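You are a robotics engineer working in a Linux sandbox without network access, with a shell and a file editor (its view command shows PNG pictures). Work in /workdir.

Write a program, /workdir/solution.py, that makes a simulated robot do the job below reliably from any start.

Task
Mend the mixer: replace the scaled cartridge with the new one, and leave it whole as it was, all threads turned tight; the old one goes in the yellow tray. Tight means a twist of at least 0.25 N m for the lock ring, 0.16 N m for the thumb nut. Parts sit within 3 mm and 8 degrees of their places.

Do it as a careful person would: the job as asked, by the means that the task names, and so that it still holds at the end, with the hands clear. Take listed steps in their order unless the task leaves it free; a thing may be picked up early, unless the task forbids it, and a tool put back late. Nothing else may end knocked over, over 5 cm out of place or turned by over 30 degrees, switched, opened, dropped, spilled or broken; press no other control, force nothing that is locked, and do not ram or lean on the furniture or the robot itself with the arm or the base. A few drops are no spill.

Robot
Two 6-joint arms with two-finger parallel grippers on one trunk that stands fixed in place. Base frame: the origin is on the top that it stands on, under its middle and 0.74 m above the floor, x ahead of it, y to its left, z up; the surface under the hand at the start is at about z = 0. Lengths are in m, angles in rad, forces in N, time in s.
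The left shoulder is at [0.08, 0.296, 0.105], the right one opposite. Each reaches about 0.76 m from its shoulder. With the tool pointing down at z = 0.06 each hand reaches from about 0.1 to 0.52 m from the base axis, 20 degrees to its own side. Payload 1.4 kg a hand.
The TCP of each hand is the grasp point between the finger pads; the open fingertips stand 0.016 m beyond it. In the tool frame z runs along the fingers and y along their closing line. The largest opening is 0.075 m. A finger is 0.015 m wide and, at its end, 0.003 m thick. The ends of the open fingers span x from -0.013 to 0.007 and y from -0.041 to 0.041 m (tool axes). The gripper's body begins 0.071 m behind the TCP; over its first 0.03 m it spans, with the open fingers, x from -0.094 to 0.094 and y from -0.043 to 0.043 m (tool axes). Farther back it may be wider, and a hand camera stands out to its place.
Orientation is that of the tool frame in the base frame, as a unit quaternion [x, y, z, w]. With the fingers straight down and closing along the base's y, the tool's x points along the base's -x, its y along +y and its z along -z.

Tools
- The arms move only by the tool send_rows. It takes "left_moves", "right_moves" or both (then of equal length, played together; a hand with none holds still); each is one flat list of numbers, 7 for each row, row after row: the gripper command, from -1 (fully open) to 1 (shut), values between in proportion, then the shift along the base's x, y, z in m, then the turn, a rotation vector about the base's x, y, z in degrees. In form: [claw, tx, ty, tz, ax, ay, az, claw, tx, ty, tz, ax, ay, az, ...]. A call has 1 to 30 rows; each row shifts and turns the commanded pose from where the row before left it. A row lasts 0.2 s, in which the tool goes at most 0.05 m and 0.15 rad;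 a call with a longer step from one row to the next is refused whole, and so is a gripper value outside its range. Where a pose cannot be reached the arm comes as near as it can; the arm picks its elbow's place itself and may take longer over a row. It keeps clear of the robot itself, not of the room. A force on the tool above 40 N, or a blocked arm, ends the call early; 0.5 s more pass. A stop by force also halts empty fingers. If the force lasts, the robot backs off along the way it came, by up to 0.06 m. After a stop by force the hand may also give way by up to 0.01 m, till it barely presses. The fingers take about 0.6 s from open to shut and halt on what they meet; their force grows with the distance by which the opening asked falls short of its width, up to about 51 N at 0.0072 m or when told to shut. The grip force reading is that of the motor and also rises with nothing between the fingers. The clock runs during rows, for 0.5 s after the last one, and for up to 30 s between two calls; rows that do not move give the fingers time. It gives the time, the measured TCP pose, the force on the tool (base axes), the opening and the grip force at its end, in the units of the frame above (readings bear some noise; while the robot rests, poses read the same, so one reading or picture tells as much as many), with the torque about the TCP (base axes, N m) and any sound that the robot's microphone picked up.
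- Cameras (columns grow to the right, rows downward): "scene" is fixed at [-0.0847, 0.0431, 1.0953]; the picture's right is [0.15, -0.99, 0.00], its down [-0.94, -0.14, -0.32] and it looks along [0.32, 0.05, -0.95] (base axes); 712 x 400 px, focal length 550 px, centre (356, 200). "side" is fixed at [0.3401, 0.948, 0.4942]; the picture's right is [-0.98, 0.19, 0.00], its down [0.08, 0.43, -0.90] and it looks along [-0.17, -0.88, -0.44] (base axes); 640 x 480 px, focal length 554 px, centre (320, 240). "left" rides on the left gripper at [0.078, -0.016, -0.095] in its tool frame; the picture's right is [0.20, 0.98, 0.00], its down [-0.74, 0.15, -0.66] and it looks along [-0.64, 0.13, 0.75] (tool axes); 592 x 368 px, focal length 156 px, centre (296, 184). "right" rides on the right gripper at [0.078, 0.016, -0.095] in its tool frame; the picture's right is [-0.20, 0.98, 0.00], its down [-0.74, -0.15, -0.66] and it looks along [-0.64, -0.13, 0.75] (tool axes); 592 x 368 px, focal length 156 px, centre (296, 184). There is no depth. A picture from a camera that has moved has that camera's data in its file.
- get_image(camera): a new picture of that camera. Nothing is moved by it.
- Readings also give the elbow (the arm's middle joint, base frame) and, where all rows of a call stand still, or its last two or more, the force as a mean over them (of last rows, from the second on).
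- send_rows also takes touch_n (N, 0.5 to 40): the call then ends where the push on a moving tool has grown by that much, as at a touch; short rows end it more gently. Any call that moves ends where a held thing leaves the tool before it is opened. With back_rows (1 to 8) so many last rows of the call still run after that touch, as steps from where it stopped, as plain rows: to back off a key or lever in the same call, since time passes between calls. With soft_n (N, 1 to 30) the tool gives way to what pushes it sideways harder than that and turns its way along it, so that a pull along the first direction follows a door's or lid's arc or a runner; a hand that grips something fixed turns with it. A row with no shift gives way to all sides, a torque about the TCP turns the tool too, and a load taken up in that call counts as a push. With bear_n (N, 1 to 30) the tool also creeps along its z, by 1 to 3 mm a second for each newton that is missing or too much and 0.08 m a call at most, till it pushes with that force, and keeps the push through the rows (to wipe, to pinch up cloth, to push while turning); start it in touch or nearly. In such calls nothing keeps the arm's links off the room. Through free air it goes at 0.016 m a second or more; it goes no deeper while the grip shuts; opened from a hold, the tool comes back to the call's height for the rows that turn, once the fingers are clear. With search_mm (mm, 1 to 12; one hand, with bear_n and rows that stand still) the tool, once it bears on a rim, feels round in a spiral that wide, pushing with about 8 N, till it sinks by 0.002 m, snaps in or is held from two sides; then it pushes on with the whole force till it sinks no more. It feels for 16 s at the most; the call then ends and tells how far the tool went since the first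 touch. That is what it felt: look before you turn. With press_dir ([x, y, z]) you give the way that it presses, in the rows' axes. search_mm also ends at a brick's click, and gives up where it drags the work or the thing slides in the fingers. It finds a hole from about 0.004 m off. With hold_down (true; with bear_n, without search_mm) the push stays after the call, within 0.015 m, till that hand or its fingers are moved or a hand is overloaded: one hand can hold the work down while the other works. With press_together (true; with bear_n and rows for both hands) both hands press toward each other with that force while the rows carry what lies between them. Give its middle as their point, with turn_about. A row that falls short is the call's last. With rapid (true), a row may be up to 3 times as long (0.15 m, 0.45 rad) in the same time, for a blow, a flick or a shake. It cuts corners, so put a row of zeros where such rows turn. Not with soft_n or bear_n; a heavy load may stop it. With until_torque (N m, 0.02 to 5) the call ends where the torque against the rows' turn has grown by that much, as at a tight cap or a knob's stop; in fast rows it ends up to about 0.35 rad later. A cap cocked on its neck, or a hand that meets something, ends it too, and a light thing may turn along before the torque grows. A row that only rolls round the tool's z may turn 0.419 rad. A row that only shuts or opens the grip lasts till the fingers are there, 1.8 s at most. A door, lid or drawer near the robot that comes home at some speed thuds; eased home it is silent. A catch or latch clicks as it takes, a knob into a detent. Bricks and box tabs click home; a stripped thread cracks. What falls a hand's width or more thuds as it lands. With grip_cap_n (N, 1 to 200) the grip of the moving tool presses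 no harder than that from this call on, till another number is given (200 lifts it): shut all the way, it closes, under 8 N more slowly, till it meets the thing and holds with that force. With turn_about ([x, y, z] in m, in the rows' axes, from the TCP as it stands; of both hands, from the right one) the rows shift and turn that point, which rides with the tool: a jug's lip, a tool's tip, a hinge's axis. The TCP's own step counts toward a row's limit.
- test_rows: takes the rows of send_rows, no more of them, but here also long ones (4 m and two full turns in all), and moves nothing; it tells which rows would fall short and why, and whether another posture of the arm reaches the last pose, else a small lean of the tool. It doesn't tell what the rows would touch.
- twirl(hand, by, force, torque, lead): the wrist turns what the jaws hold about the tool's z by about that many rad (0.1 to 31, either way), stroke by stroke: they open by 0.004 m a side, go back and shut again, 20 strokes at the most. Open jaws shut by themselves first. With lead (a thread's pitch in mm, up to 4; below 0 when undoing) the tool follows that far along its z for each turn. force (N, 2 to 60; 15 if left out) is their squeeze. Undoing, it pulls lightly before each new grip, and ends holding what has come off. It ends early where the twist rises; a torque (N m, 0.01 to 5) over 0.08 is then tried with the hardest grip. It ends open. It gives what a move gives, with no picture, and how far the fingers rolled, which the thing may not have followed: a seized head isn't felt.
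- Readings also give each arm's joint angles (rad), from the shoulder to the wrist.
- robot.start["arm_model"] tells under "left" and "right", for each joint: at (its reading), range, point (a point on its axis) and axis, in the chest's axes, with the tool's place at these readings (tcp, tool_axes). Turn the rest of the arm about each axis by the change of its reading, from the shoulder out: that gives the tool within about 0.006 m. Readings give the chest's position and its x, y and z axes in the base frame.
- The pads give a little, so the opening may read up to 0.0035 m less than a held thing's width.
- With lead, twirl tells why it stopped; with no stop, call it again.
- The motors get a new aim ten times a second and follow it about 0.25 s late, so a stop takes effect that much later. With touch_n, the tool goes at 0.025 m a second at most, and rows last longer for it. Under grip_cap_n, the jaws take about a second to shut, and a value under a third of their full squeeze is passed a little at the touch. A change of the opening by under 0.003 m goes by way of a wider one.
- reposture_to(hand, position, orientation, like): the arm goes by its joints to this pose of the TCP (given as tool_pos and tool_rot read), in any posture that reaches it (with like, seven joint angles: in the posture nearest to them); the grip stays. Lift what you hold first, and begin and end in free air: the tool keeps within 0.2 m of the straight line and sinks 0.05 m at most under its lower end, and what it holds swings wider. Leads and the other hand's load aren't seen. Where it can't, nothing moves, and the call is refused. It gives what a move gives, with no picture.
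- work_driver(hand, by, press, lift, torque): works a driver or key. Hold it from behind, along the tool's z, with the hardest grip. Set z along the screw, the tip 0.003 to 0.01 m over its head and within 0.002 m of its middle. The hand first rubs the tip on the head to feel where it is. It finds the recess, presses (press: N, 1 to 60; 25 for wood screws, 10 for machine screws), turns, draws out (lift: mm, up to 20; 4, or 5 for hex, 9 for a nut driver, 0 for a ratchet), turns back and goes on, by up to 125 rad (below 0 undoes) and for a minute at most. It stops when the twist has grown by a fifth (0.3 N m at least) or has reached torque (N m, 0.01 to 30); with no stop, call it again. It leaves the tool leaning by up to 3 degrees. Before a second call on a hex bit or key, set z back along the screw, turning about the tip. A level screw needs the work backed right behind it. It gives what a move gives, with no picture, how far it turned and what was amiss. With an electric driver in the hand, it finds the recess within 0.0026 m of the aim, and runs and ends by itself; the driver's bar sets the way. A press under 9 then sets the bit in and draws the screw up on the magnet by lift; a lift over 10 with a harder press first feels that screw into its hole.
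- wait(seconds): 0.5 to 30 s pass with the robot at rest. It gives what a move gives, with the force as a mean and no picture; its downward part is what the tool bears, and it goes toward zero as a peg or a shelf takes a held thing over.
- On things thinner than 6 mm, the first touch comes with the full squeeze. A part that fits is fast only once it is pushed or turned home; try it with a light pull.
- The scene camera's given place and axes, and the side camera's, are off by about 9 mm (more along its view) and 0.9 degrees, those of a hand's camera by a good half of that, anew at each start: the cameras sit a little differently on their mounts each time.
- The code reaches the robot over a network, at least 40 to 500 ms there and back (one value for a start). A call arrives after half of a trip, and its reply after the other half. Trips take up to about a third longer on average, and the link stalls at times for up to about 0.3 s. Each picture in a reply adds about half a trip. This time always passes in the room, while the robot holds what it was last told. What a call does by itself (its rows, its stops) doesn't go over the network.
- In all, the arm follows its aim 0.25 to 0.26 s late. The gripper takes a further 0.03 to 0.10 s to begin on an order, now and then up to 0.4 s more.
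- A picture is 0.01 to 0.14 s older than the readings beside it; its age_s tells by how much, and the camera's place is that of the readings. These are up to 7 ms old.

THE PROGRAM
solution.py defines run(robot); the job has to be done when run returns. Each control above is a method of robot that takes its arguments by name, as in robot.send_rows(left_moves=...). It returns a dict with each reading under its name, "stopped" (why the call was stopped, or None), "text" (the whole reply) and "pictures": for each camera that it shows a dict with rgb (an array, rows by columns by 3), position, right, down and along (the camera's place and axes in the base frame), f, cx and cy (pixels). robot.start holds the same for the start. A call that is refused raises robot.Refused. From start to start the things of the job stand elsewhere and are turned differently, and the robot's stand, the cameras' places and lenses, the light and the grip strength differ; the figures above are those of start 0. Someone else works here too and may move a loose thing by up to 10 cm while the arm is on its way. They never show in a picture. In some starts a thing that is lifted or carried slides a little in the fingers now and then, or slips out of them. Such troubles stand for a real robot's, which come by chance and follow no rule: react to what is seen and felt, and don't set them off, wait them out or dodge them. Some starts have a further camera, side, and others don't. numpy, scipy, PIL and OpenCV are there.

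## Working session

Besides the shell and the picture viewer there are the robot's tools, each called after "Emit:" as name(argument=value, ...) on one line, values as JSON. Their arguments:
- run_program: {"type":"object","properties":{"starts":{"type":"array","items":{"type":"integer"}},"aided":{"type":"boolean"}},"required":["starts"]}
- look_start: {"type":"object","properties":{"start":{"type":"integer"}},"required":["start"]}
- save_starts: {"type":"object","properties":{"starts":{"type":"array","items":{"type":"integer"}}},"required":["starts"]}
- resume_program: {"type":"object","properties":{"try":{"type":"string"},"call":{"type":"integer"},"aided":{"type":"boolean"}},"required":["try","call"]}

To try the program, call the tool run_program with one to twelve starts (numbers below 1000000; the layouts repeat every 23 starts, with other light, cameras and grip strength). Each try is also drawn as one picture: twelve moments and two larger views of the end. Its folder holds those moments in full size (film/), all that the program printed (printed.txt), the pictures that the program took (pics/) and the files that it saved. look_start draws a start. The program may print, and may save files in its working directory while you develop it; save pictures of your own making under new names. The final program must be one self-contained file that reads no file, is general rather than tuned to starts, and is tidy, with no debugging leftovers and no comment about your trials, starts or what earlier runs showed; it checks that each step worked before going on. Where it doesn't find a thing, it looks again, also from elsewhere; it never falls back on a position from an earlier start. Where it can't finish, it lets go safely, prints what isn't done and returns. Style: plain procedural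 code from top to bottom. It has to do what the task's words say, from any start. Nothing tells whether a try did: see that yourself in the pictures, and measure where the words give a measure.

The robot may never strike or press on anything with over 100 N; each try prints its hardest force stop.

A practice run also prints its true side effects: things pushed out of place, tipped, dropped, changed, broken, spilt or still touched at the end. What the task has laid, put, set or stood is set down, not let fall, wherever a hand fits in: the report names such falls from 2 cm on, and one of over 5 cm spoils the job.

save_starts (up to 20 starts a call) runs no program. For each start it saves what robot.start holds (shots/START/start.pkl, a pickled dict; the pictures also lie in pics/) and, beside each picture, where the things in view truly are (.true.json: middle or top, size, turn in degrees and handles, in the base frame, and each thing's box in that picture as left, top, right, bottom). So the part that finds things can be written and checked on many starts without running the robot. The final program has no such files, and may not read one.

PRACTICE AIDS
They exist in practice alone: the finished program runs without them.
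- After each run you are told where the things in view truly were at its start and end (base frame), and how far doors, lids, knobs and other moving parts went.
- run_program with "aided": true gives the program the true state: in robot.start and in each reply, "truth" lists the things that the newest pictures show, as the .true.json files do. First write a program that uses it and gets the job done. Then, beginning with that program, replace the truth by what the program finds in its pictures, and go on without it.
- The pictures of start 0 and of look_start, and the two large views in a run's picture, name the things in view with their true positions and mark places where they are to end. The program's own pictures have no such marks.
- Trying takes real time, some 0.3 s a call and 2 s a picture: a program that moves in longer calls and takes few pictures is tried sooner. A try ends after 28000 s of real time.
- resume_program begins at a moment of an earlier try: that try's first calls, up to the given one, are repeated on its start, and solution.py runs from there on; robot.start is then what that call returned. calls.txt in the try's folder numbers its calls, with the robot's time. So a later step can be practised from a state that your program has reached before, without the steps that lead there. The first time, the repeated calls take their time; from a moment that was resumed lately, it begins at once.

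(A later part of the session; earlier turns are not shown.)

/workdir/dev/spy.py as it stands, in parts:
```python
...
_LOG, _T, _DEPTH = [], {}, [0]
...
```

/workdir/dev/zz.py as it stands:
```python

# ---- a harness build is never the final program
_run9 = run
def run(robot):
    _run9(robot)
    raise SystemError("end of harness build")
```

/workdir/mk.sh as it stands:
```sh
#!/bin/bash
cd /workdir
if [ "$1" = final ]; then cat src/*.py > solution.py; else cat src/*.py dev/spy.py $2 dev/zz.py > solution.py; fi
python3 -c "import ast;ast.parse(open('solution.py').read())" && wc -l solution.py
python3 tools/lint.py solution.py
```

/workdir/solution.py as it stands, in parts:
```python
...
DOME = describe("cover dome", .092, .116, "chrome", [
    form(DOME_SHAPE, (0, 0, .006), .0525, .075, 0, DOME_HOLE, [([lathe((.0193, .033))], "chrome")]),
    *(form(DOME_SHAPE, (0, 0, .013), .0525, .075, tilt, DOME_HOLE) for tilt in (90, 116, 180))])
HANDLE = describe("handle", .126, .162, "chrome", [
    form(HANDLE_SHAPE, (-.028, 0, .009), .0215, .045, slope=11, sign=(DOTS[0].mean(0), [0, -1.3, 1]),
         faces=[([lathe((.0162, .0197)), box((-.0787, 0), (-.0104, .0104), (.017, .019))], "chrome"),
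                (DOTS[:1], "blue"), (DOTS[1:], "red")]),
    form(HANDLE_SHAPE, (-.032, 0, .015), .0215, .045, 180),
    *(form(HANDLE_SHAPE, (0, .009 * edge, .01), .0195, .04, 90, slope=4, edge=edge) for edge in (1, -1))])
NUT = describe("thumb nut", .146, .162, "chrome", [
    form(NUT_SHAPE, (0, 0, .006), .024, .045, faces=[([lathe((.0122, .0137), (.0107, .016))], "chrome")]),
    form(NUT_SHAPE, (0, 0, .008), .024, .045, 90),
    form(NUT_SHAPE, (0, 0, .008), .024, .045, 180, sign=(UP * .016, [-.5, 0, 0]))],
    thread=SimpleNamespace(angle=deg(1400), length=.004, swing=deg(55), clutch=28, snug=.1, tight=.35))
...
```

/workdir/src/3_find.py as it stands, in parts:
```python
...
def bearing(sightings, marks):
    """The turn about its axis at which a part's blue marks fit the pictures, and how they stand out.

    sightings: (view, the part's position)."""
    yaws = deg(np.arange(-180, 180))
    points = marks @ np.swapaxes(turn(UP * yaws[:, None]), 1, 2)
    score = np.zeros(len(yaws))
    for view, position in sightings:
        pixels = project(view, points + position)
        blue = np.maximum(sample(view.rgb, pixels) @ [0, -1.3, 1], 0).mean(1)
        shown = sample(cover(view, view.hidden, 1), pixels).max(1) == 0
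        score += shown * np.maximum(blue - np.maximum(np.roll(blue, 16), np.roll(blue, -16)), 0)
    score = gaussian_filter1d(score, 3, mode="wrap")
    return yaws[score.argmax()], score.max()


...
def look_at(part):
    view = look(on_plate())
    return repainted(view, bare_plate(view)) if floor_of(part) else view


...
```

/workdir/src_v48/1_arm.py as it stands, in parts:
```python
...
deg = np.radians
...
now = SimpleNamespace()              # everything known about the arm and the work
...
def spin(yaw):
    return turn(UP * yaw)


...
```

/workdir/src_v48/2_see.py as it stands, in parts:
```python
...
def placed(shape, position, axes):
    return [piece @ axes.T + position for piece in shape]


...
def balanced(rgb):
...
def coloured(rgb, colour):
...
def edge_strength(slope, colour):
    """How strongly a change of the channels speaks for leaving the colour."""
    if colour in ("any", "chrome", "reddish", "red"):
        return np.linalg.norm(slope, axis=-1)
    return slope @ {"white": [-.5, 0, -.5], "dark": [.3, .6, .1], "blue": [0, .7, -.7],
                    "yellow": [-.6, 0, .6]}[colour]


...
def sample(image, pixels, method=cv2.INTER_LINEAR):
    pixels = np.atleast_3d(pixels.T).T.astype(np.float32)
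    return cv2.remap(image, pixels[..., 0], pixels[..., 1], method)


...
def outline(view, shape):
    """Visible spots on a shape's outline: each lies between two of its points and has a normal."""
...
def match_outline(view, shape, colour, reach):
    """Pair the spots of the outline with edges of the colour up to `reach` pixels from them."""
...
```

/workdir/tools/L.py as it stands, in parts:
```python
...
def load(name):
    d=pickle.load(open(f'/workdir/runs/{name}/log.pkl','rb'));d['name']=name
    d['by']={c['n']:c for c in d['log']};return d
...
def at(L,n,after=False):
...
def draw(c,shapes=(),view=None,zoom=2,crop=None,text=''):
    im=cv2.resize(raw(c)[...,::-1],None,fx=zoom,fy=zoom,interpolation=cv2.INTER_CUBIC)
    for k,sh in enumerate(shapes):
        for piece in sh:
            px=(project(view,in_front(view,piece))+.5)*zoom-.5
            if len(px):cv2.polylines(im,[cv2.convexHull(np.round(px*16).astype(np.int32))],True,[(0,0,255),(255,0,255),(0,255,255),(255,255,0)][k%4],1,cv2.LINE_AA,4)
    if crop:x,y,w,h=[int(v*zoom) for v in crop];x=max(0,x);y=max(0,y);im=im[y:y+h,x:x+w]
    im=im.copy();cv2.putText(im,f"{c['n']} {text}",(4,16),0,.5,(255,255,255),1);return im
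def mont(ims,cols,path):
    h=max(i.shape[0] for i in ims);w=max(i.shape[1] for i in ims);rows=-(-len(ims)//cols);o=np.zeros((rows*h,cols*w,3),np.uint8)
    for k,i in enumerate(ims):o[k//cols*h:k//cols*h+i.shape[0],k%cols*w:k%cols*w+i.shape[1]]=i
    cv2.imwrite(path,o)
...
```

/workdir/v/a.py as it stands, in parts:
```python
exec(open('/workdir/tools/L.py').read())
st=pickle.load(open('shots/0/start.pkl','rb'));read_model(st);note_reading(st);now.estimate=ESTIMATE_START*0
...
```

View /workdir/runs/050_start3054/film.png

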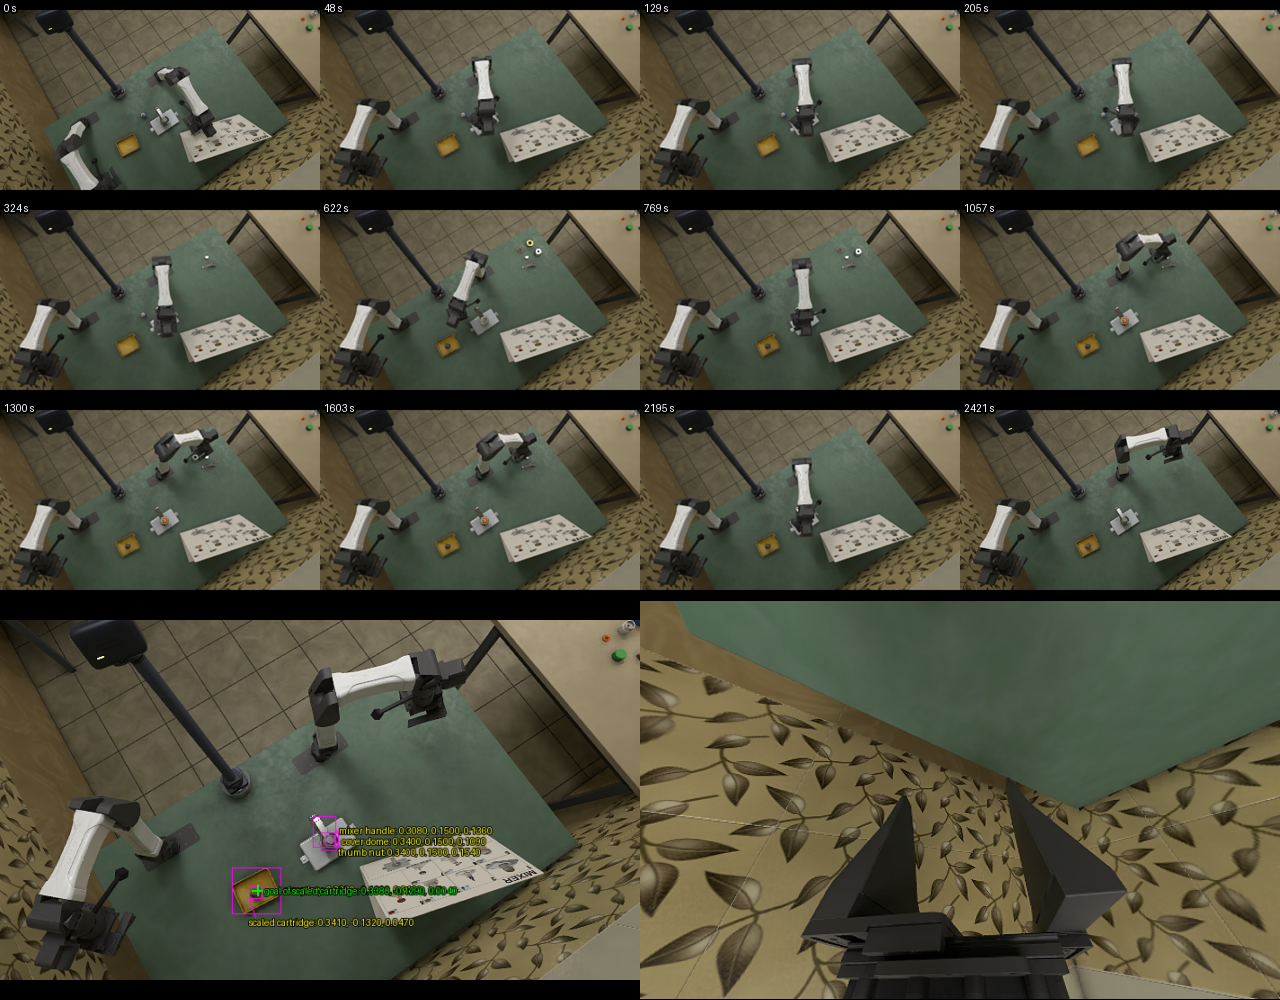

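View /workdir/runs/050_start3055/film.png

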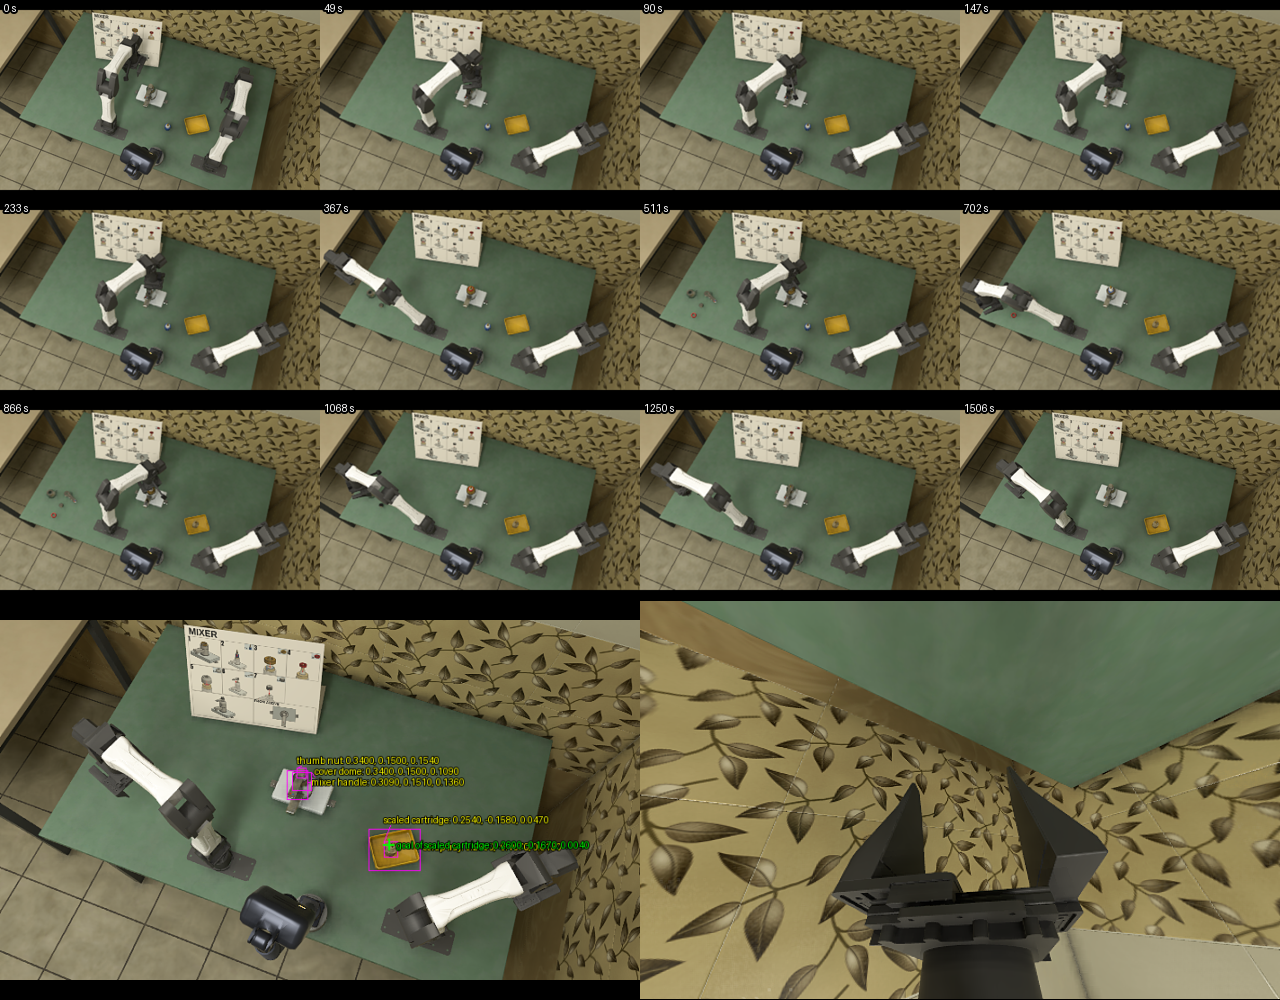

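```bash
cd /workdir && cat > /tmp/d.py <<'E'
exec(open('/workdir/tools/L.py').read())
import json
def listing(run):
    out=[]
    for f in glob.glob(f'/workdir/runs/{run}/pics/*_left.json'):
        b=os.path.basename(f).split('_')[0];out.append((int(b),np.array(json.load(open(f))['position']),glob.glob(f[:-5]+'.*g')[0]))
    return sorted(out,key=lambda t:t[0])
A=listing('050_start3054');low=[a for a in A if a[1][2]<.1 and a[0]>560];print([a[0] for a in low])
ims=[]
pick=[a for a in A if a[0] in (596,)]+low[:3]+low[-5:-1]
for n,p,f in pick:
    im=cv2.imread(f);b=balanced(im[...,::-1]);m=coloured(b,'chrome')
    c=im[60:260,200:440];k=np.uint8(m[60:260,200:440,None]*np.ones(3)*255)
    o=cv2.resize(np.vstack([c,k]),None,fx=2,fy=2,interpolation=cv2.INTER_CUBIC);cv2.putText(o,str(n),(4,16),0,.6,(255,255,255),1);ims.append(o)
mont(ims,4,'/workdir/v/m52.png')
B=listing('050_start3059');print(' '.join('%d:%s'%(n,','.join('%d'%(1000*v) for v in p)) for n,p,f in B if 560<n<790))
E
python3 /tmp/d.py
```

```text
[570, 603, 638, 672, 721, 755, 789, 823, 857, 905, 940, 974, 1008, 1041, 1090, 1124, 1159, 1194, 1234, 1240, 1286]
561:51,533,144 568:51,532,100 573:147,241,280 575:147,241,269 577:147,240,213 579:146,241,212 596:121,439,280 600:149,526,131 602:77,597,133 604:247,551,132 606:143,508,105 612:142,509,79 617:107,192,276 619:111,190,268 621:111,188,262 623:111,188,262 631:110,189,262 633:109,189,262 645:112,188,261 647:113,188,261 649:113,189,261 660:111,188,262 662:110,188,261 664:110,188,262 676:112,188,261 678:110,190,261 690:111,191,261 702:107,189,263 713:112,190,260 715:112,190,261 717:113,189,261 727:92,459,279 739:120,440,280 742:150,534,142 744:78,605,144 746:249,559,141 751:119,441,280 754:152,533,130 756:79,605,131 758:251,558,130 760:147,512,106 766:147,510,78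 772:107,192,275 774:110,189,267 777:110,188,261
```

View /workdir/v/m52.png

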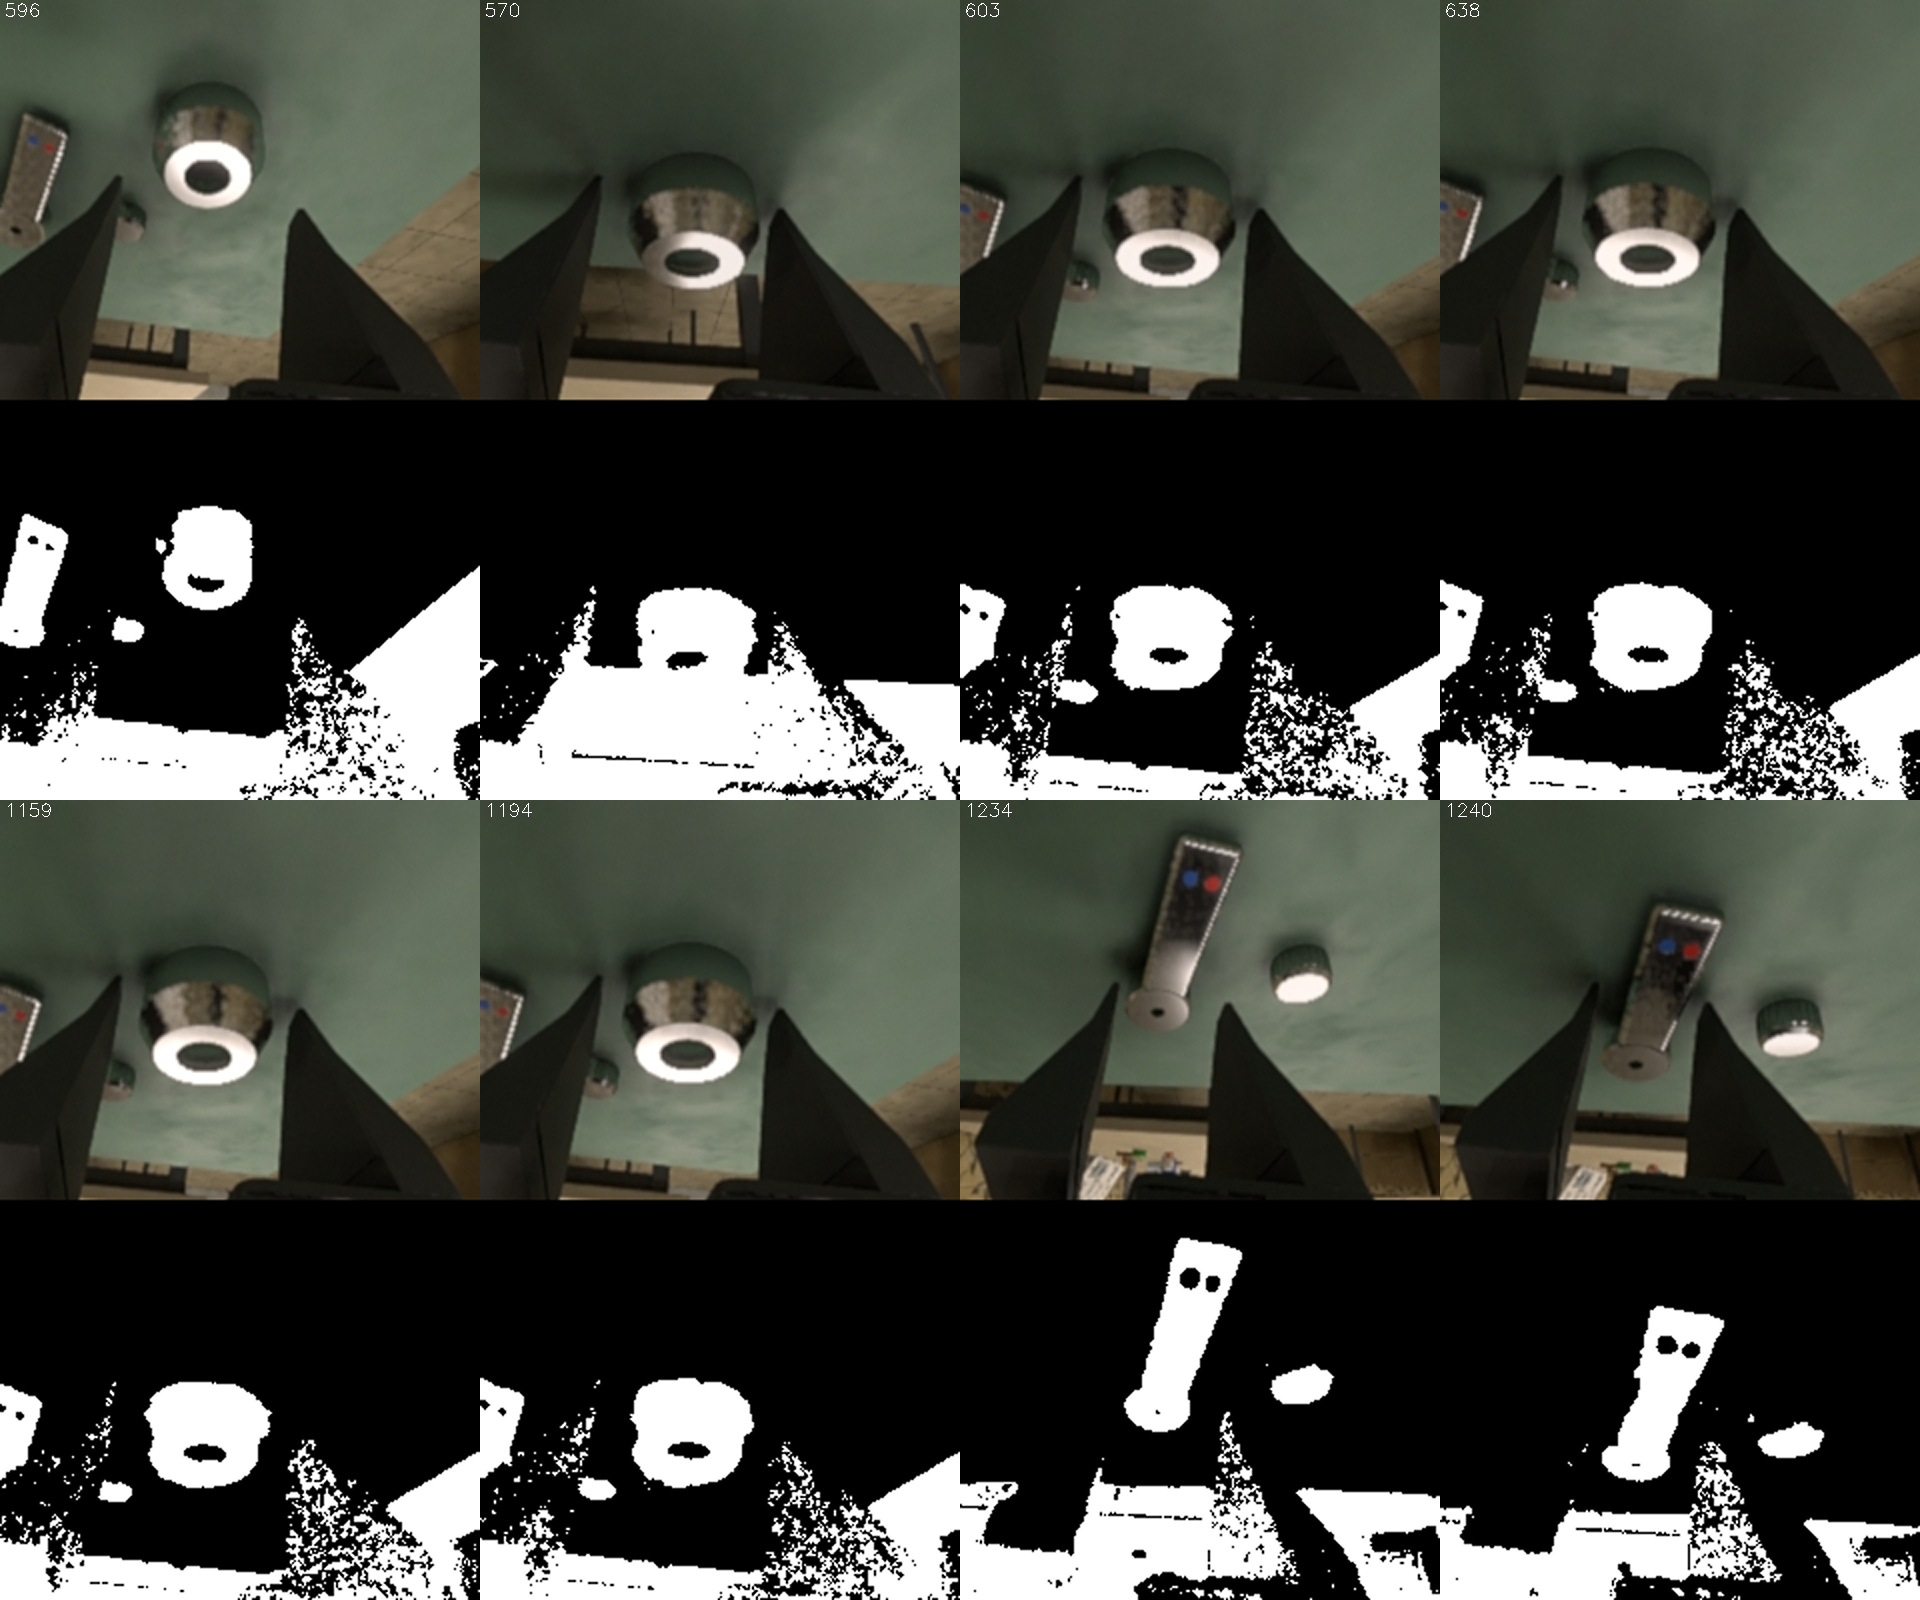

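```bash
cd /workdir && cat > /tmp/e.py <<'E'
exec(open('/tmp/d.py').read().split("A=listing")[0])
A=listing('050_start3054')
for n,p,f in [a for a in A if a[1][2]<.1 and 600<a[0]<1200]+[a for a in A if a[0] in (590,592,594,596)]:
    im=cv2.imread(f);b=balanced(im[...,::-1]);g=im.min(2)
    m=np.zeros_like(g);m[100:215,250:350]=g[100:215,250:350]>175
    cs=cv2.findContours(m,cv2.RETR_EXTERNAL,cv2.CHAIN_APPROX_NONE)[0]
    c=max(cs,key=cv2.contourArea) if cs else []
    if len(c)<30: print(n,'not bright');continue
    (cx,cy),(w,h),a=cv2.fitEllipse(cv2.convexHull(c));t=np.linspace(0,2*np.pi,80,endpoint=False);R=spin(deg(a))[:2,:2]
    at_=np.c_[(w/2+.3)*np.cos(t),(h/2+.3)*np.sin(t)]@R.T+[cx,cy];nn=np.c_[h*np.cos(t),w*np.sin(t)]@R.T;nn/=np.linalg.norm(nn,axis=1)[:,None]
    steps=np.arange(-8,8.01,.25);px=at_[:,None]+steps[:,None]*nn[:,None];tg=np.c_[-nn[:,1],nn[:,0]][:,None]
    rgb=sum(sample(b,px+s*tg,cv2.INTER_CUBIC) for s in(-.7,0,.7))/3
    fall=edge_strength(4*gaussian_filter1d(rgb,2.,axis=1,order=1),'chrome');ins=coloured(rgb,'chrome');k=fall[:,26:39].argmax(1)+26;r=np.arange(80)
    print(n,'share of edge spots with non-chrome at 2.5/3/3.5/4 px outside:',[round(float((ins[r,k-7]&~ins[r,k+d]).mean()),2) for d in(10,12,14,16)])
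B=listing('050_start3059');ims=[]
for n,p,f in B:
    if n in (606,612,623,649,760,766,774,777):
        o=cv2.resize(cv2.imread(f)[60:260,200:400],None,fx=2.3,fy=2.3,interpolation=cv2.INTER_CUBIC);cv2.putText(o,str(n),(4,16),0,.6,(255,255,255),1);ims.append(o)
mont(ims,4,'/workdir/v/m53.png')
E
python3 /tmp/e.py; echo; for f in runs/04[1269]_*/trace.txt runs/039_*/trace.txt; do grep -B1 "close_on True" $f | grep " track " ; done | awk '{ if ($3=="none") {n["none"]++} else {for(i=1;i<=NF;i++) if($i=="share"){k=$3" "$4; if ($3 ~ /\//) k=$3; s=$(i+1); if (s>0) print k, s}} } END{print "none",n["none"]}' | python3 -c "
import sys,collections,numpy as np
d=collections.defaultdict(list)
for l in sys.stdin:
    *k,s=l.split()
    if k: d[' '.join(k)].append(float(s))
for k,v in d.items():print(k,len(v),np.percentile(v,[0,5,25,50,100]).round(2))"
```

```text
603 share of edge spots with non-chrome at 2.5/3/3.5/4 px outside: [0.5, 0.53, 0.59, 0.6]
638 share of edge spots with non-chrome at 2.5/3/3.5/4 px outside: [0.53, 0.55, 0.61, 0.62]
672 share of edge spots with non-chrome at 2.5/3/3.5/4 px outside: [0.53, 0.6, 0.59, 0.61]
721 share of edge spots with non-chrome at 2.5/3/3.5/4 px outside: [0.54, 0.59, 0.6, 0.61]
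755 share of edge spots with non-chrome at 2.5/3/3.5/4 px outside: [0.56, 0.62, 0.64, 0.64]
789 share of edge spots with non-chrome at 2.5/3/3.5/4 px outside: [0.51, 0.59, 0.61, 0.61]
823 share of edge spots with non-chrome at 2.5/3/3.5/4 px outside: [0.51, 0.57, 0.6, 0.62]
857 share of edge spots with non-chrome at 2.5/3/3.5/4 px outside: [0.5, 0.62, 0.64, 0.64]
905 share of edge spots with non-chrome at 2.5/3/3.5/4 px outside: [0.54, 0.59, 0.61, 0.62]
940 share of edge spots with non-chrome at 2.5/3/3.5/4 px outside: [0.55, 0.59, 0.61, 0.64]
974 share of edge spots with non-chrome at 2.5/3/3.5/4 px outside: [0.54, 0.57, 0.61, 0.62]
1008 share of edge spots with non-chrome at 2.5/3/3.5/4 px outside: [0.55, 0.56, 0.59, 0.62]
1041 share of edge spots with non-chrome at 2.5/3/3.5/4 px outside: [0.5, 0.59, 0.64, 0.64]
1090 share of edge spots with non-chrome at 2.5/3/3.5/4 px outside: [0.59, 0.61, 0.64, 0.65]
1124 share of edge spots with non-chrome at 2.5/3/3.5/4 px outside: [0.6, 0.64, 0.64, 0.64]
1159 share of edge spots with non-chrome at 2.5/3/3.5/4 px outside: [0.59, 0.64, 0.64, 0.65]
1194 share of edge spots with non-chrome at 2.5/3/3.5/4 px outside: [0.55, 0.6, 0.64, 0.64]
590 share of edge spots with non-chrome at 2.5/3/3.5/4 px outside: [0.62, 0.64, 0.68, 0.69]
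592 not bright
594 not bright
596 share of edge spots with non-chrome at 2.5/3/3.5/4 px outside: [0.7, 0.7, 0.7, 0.71]

new cartridge/0 58 [0.48 0.58 0.75 0.82 0.95]
lock ring/0 57 [0.41 0.48 0.63 0.69 0.98]
limit collar/0 59 [0.63 0.84 0.95 0.98 1.  ]
cover dome/0 48 [0.24 0.27 0.36 0.4  0.65]
handle/0 50 [0.31 0.48 0.68 0.72 0.83]
thumb nut/0 53 [0.55 0.61 0.74 0.79 0.91]
old cartridge/0 4 [0.46 0.46 0.48 0.5  0.52]
none 1 [11. 11. 11. 11. 11.]
```

View /workdir/v/m53.png

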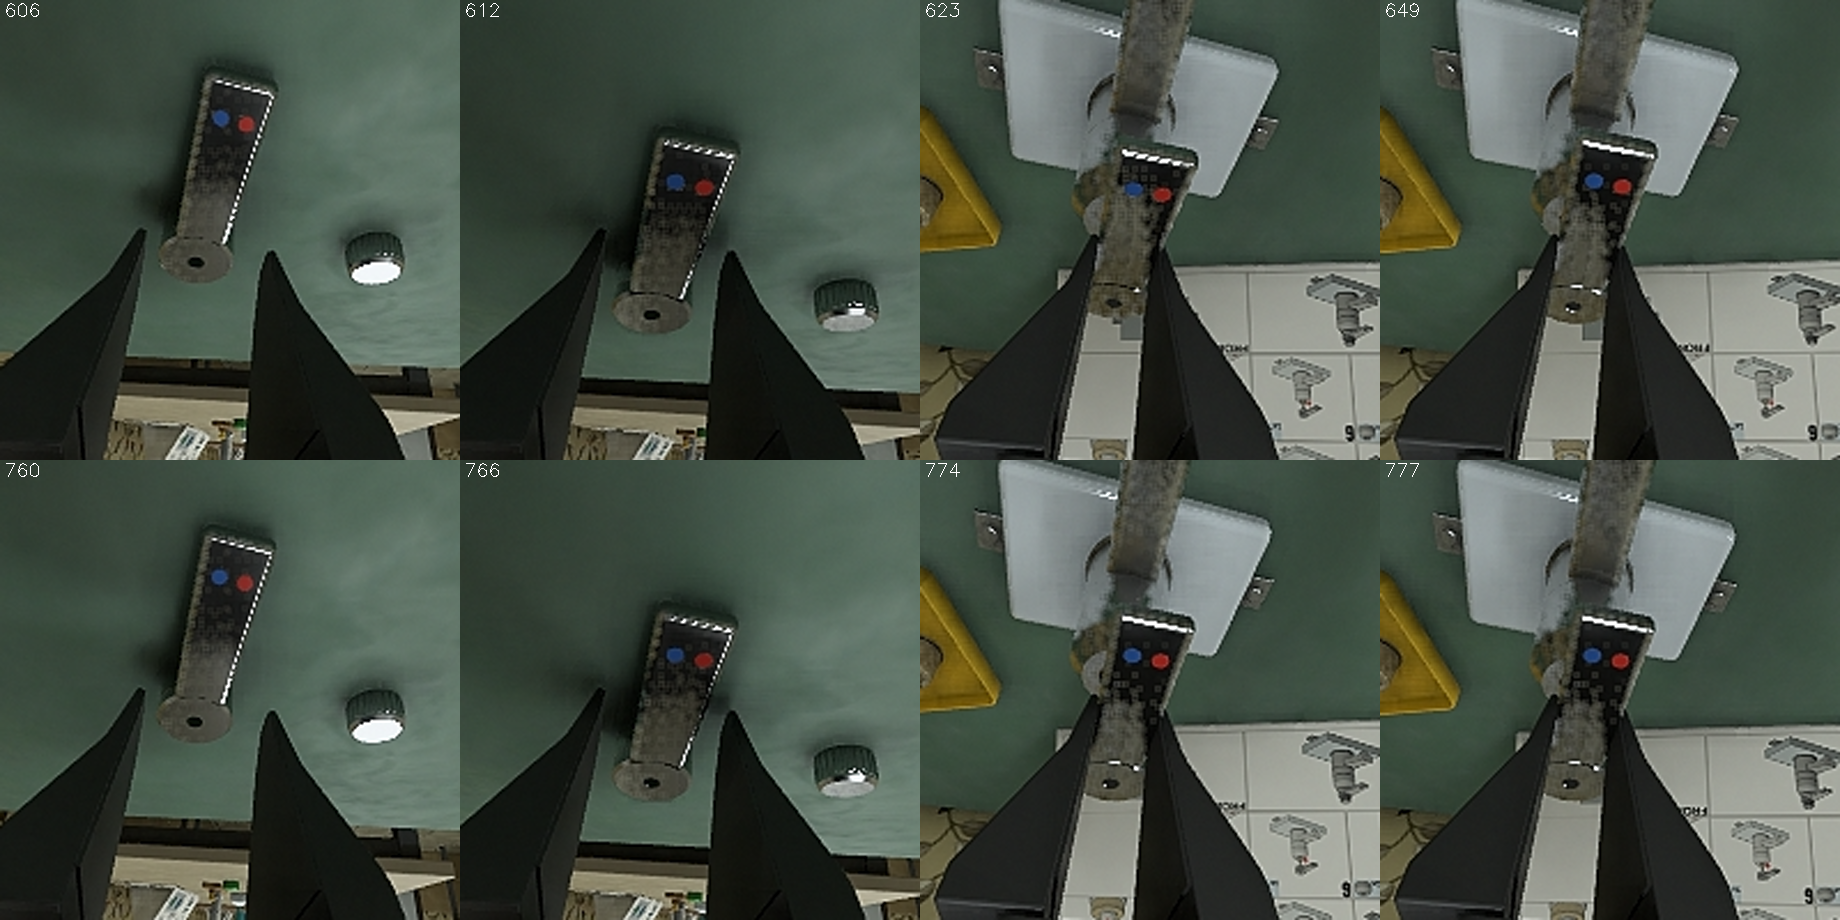

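```bash
cd /workdir && cat > dev/x12.py <<'E'

# ---- experiment: take off nut, handle and dome, then fetch the dome (twice)
def plan():
    return [(remove, NUT), (remove, HANDLE), (remove, DOME), (remove, DOME), (remove, DOME)]
def persist(step, part):
    _T["_last"] = part
    try: step(part)
    except Mishap as mishap: print(mishap)
    return True
E
./mk.sh dev dev/x12.py
```

```text
1824 solution.py
undefined: [] unused: []
call unused locals {'cam'}
```

Emit:
run_program(starts=[3054], aided=true)

```text
start 3054: the program crashed; ended at 762 s after 425 calls; force stops 0; side effects: none; picture: runs/051_start3054/film.png
truly, at the start (base frame, m): new cartridge middle [0.229, 0.058, 0.043], turned 152.0 degrees; mixer handle middle [0.308, 0.15, 0.136], turned -90.0 degrees; cover dome middle [0.34, 0.15, 0.109], turned -90.0 degrees; thumb nut middle [0.34, 0.15, 0.154], turned -90.0 degrees; yellow tray top [0.338, -0.129, 0.004], turned -96.0 degrees; scrap tray middle [0.338, -0.129, 0.013], turned -96.0 degrees; leaflet middle [0.608, 0.369, 0.133], turned -106.0 degrees
truly, at the end (base frame, m): new cartridge middle [0.229, 0.058, 0.043], turned 152.0 degrees; limit collar middle [0.34, 0.15, 0.116], turned -90.0 degrees; mixer handle middle [0.182, 0.633, 0.007], turned -20.0 degrees; lock ring middle [0.34, 0.15, 0.101], turned -90.0 degrees; cover dome middle [0.085, 0.577, 0.017], turned 6.0 degrees; thumb nut middle [0.124, 0.651, 0.008], turned 53.0 degrees; scaled cartridge middle [0.338, 0.15, 0.113], turned -90.0 degrees; yellow tray top [0.338, -0.129, 0.004], turned -96.0 degrees; scrap tray middle [0.338, -0.129, 0.013], turned -96.0 degrees
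the cover dome cannot be picked up
The mixer is mended.
Traceback (most recent call last):
  File "solution.py", line 1824, in run
    raise SystemError("end of harness build")
SystemError: end of harness build
```

```bash
cd /workdir && cp final_v48.py solution.py; n=$(grep -n " fetch cover" runs/051_start3054/trace.txt | head -1| cut -d: -f1); sed -n "$n,+85p" runs/051_start3054/trace.txt | cut -c1-170; grep -B1 close_on runs/051_start3054/trace.txt | tail -22 | grep track | cut -c1-150
```

```text
 185   fetch cover dome t=360
 189    search cover dome/0 n=0 share 0.00 score 0.86 x [134.0,730.0,0.0] size 0.000 true-est [9.6,-2.4,0.5] yaw 0 tilt 0 age 0
 189    choose_grip [80.0, 13.0, 0.075] roll -0
 196    recognise 3 [0.87] cover dome/0 n=0 share 0.00 score 0.87 x [134.0,734.3,0.0] size 0.000 true-est [-0.0,-6.1,0.5] yaw 0 tilt 0 age 0
 196    track cover dome/0 n=48 share 0.72 score 0.00 x [133.4,733.2,0.8] size 0.002 true-est [0.2,-7.4,-0.3] yaw 0 tilt 0 age 0
 196    track cover dome/0 n=46 share 0.68 score 0.00 x [133.6,733.1,0.8] size -0.003 true-est [0.4,-7.4,-0.3] yaw 0 tilt 0 age 0
 196    track cover dome/0 n=46 share 0.68 score 0.00 x [134.4,733.7,0.1] size 0.004 true-est [0.7,-6.3,0.4] yaw 0 tilt 0 age 0
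 196    inspect cover dome/0 n=46 share 0.68 score 0.00 x [134.4,733.7,0.1] size 0.004 true-est [0.7,-6.3,0.4] yaw 0 tilt 0 age 0
 196    take cover dome t=381
 196     choose_grip [80.0, 13.0, 0.075] roll -0
 198     track cover dome/0 n=51 share 0.72 score 0.00 x [134.8,732.8,-0.5] size 0.001 true-est [6.7,-2.0,1.0] yaw 0 tilt 0 age 0
 201     press_down True z 1.9 F [0.8, 4.9, 8.7] 
 202     feel_table z 0.0 lowest 1.7 cover dome/0 n=51 share 0.72 score 0.00 x [134.9,732.4,0.0] size -0.003 true-est [7.0,-1.9,0.5] yaw 0 tilt 0 age 0
 204     track none
 205     close_on True w 0.0526 f 51 hand [135.3,732.7,7.0]
 205     hold [1.8,0.0,6.7] HELD true-est [7.0,-1.6,0.5] yaw 0 tilt 0 age 0
 206    park  t=399
 209     free_spot [78.7,569.4,0.0]
 215     press_down True z -2.4 F [1.6, 0.5, 7.9] HELD true-est [6.7,-6.3,2.9] yaw 0 tilt 1 age 0
 218     let_go cover dome [0.085, 0.576, 0.017] yaw 26.0 tilt 0 age 0
 222    search cover dome/0 n=0 share 0.00 score 0.85 x [80.0,571.0,0.0] size 0.000 true-est [5.3,-4.6,0.5] yaw 0 tilt 0 age 0
 222    choose_grip [90.0, 13.0, 0.075] roll 4
 229    recognise 3 [0.83] cover dome/0 n=0 share 0.00 score 0.83 x [79.7,571.0,0.0] size 0.000 true-est [-2.1,-7.0,0.5] yaw 0 tilt 0 age 0
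 229    track cover dome/0 n=44 share 0.63 score 0.00 x [80.3,569.6,0.3] size 0.001 true-est [-0.8,-7.9,0.2] yaw 0 tilt 0 age 0
 229    track cover dome/0 n=50 share 0.74 score 0.00 x [79.7,571.0,-1.4] size 0.004 true-est [-2.0,-7.0,1.9] yaw 0 tilt 0 age 0
 229    track cover dome/0 n=51 share 0.75 score 0.00 x [79.6,571.8,-1.6] size 0.001 true-est [-2.5,-6.4,2.1] yaw 0 tilt 0 age 0
 229    inspect cover dome/0 n=51 share 0.75 score 0.00 x [79.6,571.8,-1.6] size 0.001 true-est [-2.5,-6.4,2.1] yaw 0 tilt 0 age 0
 229    take cover dome t=437
 229     choose_grip [90.0, 13.0, 0.075] roll 4
 231     track cover dome/0 n=46 share 0.65 score 0.00 x [80.5,570.0,-1.6] size 0.006 true-est [6.0,-4.5,2.1] yaw 0 tilt 0 age 0
 234     press_down True z 1.3 F [-0.8, 0.5, 8.3] 
 235     feel_table z -0.7 lowest 1.1 cover dome/0 n=46 share 0.65 score 0.00 x [80.7,569.4,-0.7] size 0.001 true-est [6.5,-4.4,1.2] yaw 0 tilt 0 age 0
 237     track cover dome/0 n=8 share 0.21 score 0.00 x [81.1,569.5,-0.9] size -0.001 true-est [6.5,-4.0,1.4] yaw 0 tilt 0 age 0
 238     close_on True w 0.0527 f 52 hand [81.0,571.0,7.8]
 238     hold [3.5,-0.0,8.2] HELD true-est [7.5,-4.0,3.4] yaw 0 tilt 0 age 0
 239   park  t=455
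 245    free_spot [136.3,733.4,0.0]
 250    press_down True z -3.0 F [0.9, 5.8, 8.2] HELD true-est [7.8,-2.1,3.5] yaw 0 tilt 0 age 0
 253    let_go cover dome [0.138, 0.742, 0.017] yaw 16.0 tilt 0 age 0
 253  remove cover dome t=478
 253   fetch cover dome t=478
 257    search cover dome/0 n=0 share 0.00 score 0.87 x [135.0,735.0,0.0] size 0.000 true-est [7.4,-1.8,0.5] yaw 0 tilt 0 age 0
 257    choose_grip [80.0, 13.0, 0.075] roll -0
 264    recognise 3 [0.86] cover dome/0 n=0 share 0.00 score 0.86 x [133.3,738.3,0.0] size 0.000 true-est [-1.2,-5.8,0.5] yaw 0 tilt 0 age 0
 264    track cover dome/0 n=48 share 0.71 score 0.00 x [133.1,737.6,0.3] size 0.001 true-est [-0.9,-6.5,0.2] yaw 0 tilt 0 age 0
 264    track cover dome/0 n=47 share 0.68 score 0.00 x [133.3,737.1,0.6] size -0.005 true-est [-0.4,-6.7,-0.1] yaw 0 tilt 0 age 0
 264    track cover dome/0 n=36 share 0.54 score 0.00 x [133.8,737.7,0.2] size -0.002 true-est [-0.4,-6.0,0.3] yaw 0 tilt 0 age 0
 264    inspect cover dome/0 n=36 share 0.54 score 0.00 x [133.8,737.7,0.2] size -0.002 true-est [-0.4,-6.0,0.3] yaw 0 tilt 0 age 0
 264    take cover dome t=499
 264     choose_grip [80.0, 13.0, 0.075] roll -0
 266     track cover dome/0 n=49 share 0.69 score 0.00 x [133.1,736.4,-0.4] size 0.001 true-est [6.4,-3.9,0.9] yaw 0 tilt 0 age 0
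 270     press_down True z 2.0 F [0.7, 1.1, 6.1] 
 271     feel_table z 0.3 lowest 2.0 cover dome/0 n=49 share 0.69 score 0.00 x [133.1,735.9,0.3] size -0.003 true-est [6.9,-3.7,0.2] yaw 0 tilt 0 age 0
 273     track none
 274     close_on True w 0.0524 f 52 hand [134.7,736.2,7.7]
 274     hold [2.2,0.0,7.2] HELD true-est [7.8,-2.1,0.2] yaw 0 tilt 0 age 0
 275    park  t=518
 278     free_spot [78.7,569.4,0.0]
 284     press_down True z -2.4 F [0.7, 2.2, 10.1] HELD true-est [7.4,-5.0,2.9] yaw 0 tilt 0 age 0
 287     let_go cover dome [0.085, 0.577, 0.017] yaw 22.0 tilt 0 age 0
 291    search cover dome/0 n=0 share 0.00 score 0.84 x [81.0,570.0,0.0] size 0.000 true-est [7.3,-3.5,0.5] yaw 0 tilt 0 age 0
 291    choose_grip [90.0, 13.0, 0.075] roll 4
 298    recognise 3 [0.84] cover dome/0 n=0 share 0.00 score 0.84 x [80.0,572.0,0.0] size 0.000 true-est [-1.8,-6.8,0.5] yaw 0 tilt 0 age 0
 298    track cover dome/0 n=43 share 0.62 score 0.00 x [80.7,570.2,0.4] size 0.001 true-est [-0.2,-8.0,0.1] yaw 0 tilt 0 age 0
 298    track cover dome/0 n=46 share 0.67 score 0.00 x [79.7,572.5,-2.2] size 0.011 true-est [-2.3,-6.6,2.7] yaw 0 tilt 0 age 0
 298    track cover dome/0 n=45 share 0.67 score 0.00 x [79.4,572.8,-2.2] size 0.005 true-est [-2.7,-6.5,2.7] yaw 0 tilt 0 age 0
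 298    inspect cover dome/0 n=45 share 0.67 score 0.00 x [79.4,572.8,-2.2] size 0.005 true-est [-2.7,-6.5,2.7] yaw 0 tilt 0 age 0
 298    take cover dome t=556
 298     choose_grip [90.0, 13.0, 0.075] roll 4
 300     track cover dome/0 n=45 share 0.63 score 0.00 x [79.1,571.9,-2.2] size 0.010 true-est [5.1,-5.9,2.7] yaw 0 tilt 0 age 0
 303     press_down True z 1.2 F [-1.4, 0.8, 9.1] 
 304     feel_table z -0.9 lowest 1.0 cover dome/0 n=45 share 0.63 score 0.00 x [79.3,571.0,-0.9] size 0.001 true-est [6.0,-5.7,1.4] yaw 0 tilt 0 age 0
 307     track none
 308     close_on True w 0.0524 f 52 hand [79.5,570.3,5.0]
 308     hold [0.6,0.0,5.9] HELD true-est [6.0,-5.5,1.4] yaw 0 tilt 0 age 0
 309    park  t=574
 312     free_spot [78.7,569.4,0.0]
 318     press_down True z -1.4 F [1.1, 1.2, 9.7] HELD true-est [5.5,-5.8,1.9] yaw 0 tilt 0 age 0
 321     let_go cover dome [0.078, 0.576, 0.017] yaw 18.0 tilt 0 age 0
 325    search cover dome/0 n=0 share 0.00 score 0.83 x [75.0,570.0,0.0] size 0.000 true-est [6.2,-2.6,0.5] yaw 0 tilt 0 age 0
 325    choose_grip [90.0, 13.0, 0.075] roll 3
 332    recognise 3 [0.84] cover dome/0 n=0 share 0.00 score 0.84 x [72.3,570.3,0.0] size 0.000 true-est [-2.0,-7.8,0.5] yaw 0 tilt 0 age 0
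 332    track cover dome/0 n=44 share 0.63 score 0.00 x [72.7,568.7,-0.0] size 0.000 true-est [-0.9,-9.0,0.5] yaw 0 tilt 0 age 0
 332    track cover dome/0 n=51 share 0.74 score 0.00 x [72.7,570.6,-1.0] size -0.001 true-est [-1.8,-7.4,1.5] yaw 0 tilt 0 age 0
 332    track cover dome/0 n=47 share 0.70 score 0.00 x [72.8,571.5,-1.3] size -0.000 true-est [-2.2,-6.6,1.8] yaw 0 tilt 0 age 0
 332    inspect cover dome/0 n=47 share 0.70 score 0.00 x [72.8,571.5,-1.3] size -0.000 true-est [-2.2,-6.6,1.8] yaw 0 tilt 0 age 0
 204     track none
 237     track cover dome/0 n=8 share 0.21 score 0.00 x [81.1,569.5,-0.9] size -0.001 true-est [6.5,-4.0,1.4] yaw 0 tilt 0 age 0
 273     track none
 307     track none
 341     track none
 375     track none
 408     track none
```

```bash
cd /workdir && cat > /tmp/f.py <<'E'
exec(open('/workdir/tools/L.py').read())
ims=[]
for name,ns in (('051_start3054',(204,237,307)),('049_start2097',(561,))):
  L=load(name)
  for n in ns:
    at(L,n);v=look_at(DOME);at(L,n,True);sh=placed(DOME.forms[0].faces[0][0],*DOME.place)
    (i,j,b,nn,e),tot=match_outline(v,sh,'chrome',4);print(n,len(i),tot,v.f,now.mount)
    im=draw(L['by'][n],[v.hidden,sh],v,zoom=4)
    for p in outline(v,sh)[4]:cv2.circle(im,tuple(np.int32((p+.5)*4)),2,(255,255,0),-1)
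    for p in e:cv2.circle(im,tuple(np.int32((p+.5)*4)),2,(0,255,0),-1)
    ims.append(im[400:1200,760:1640])
mont(ims,2,'/workdir/v/m54.png')
E
python3 /tmp/f.py
```

```text
204 5 37 156.0 [-0.0066 -0.006  -0.0039  0.0015  0.0024  0.0056]
237 9 39 156.0 [-0.0066 -0.006  -0.0039  0.0015  0.0024  0.0056]
307 6 38 156.0 [-0.0066 -0.006  -0.0039  0.0015  0.0024  0.0056]
561 22 52 156.0 [ 0.0005 -0.0032 -0.0024 -0.0003 -0.004   0.0032]
```

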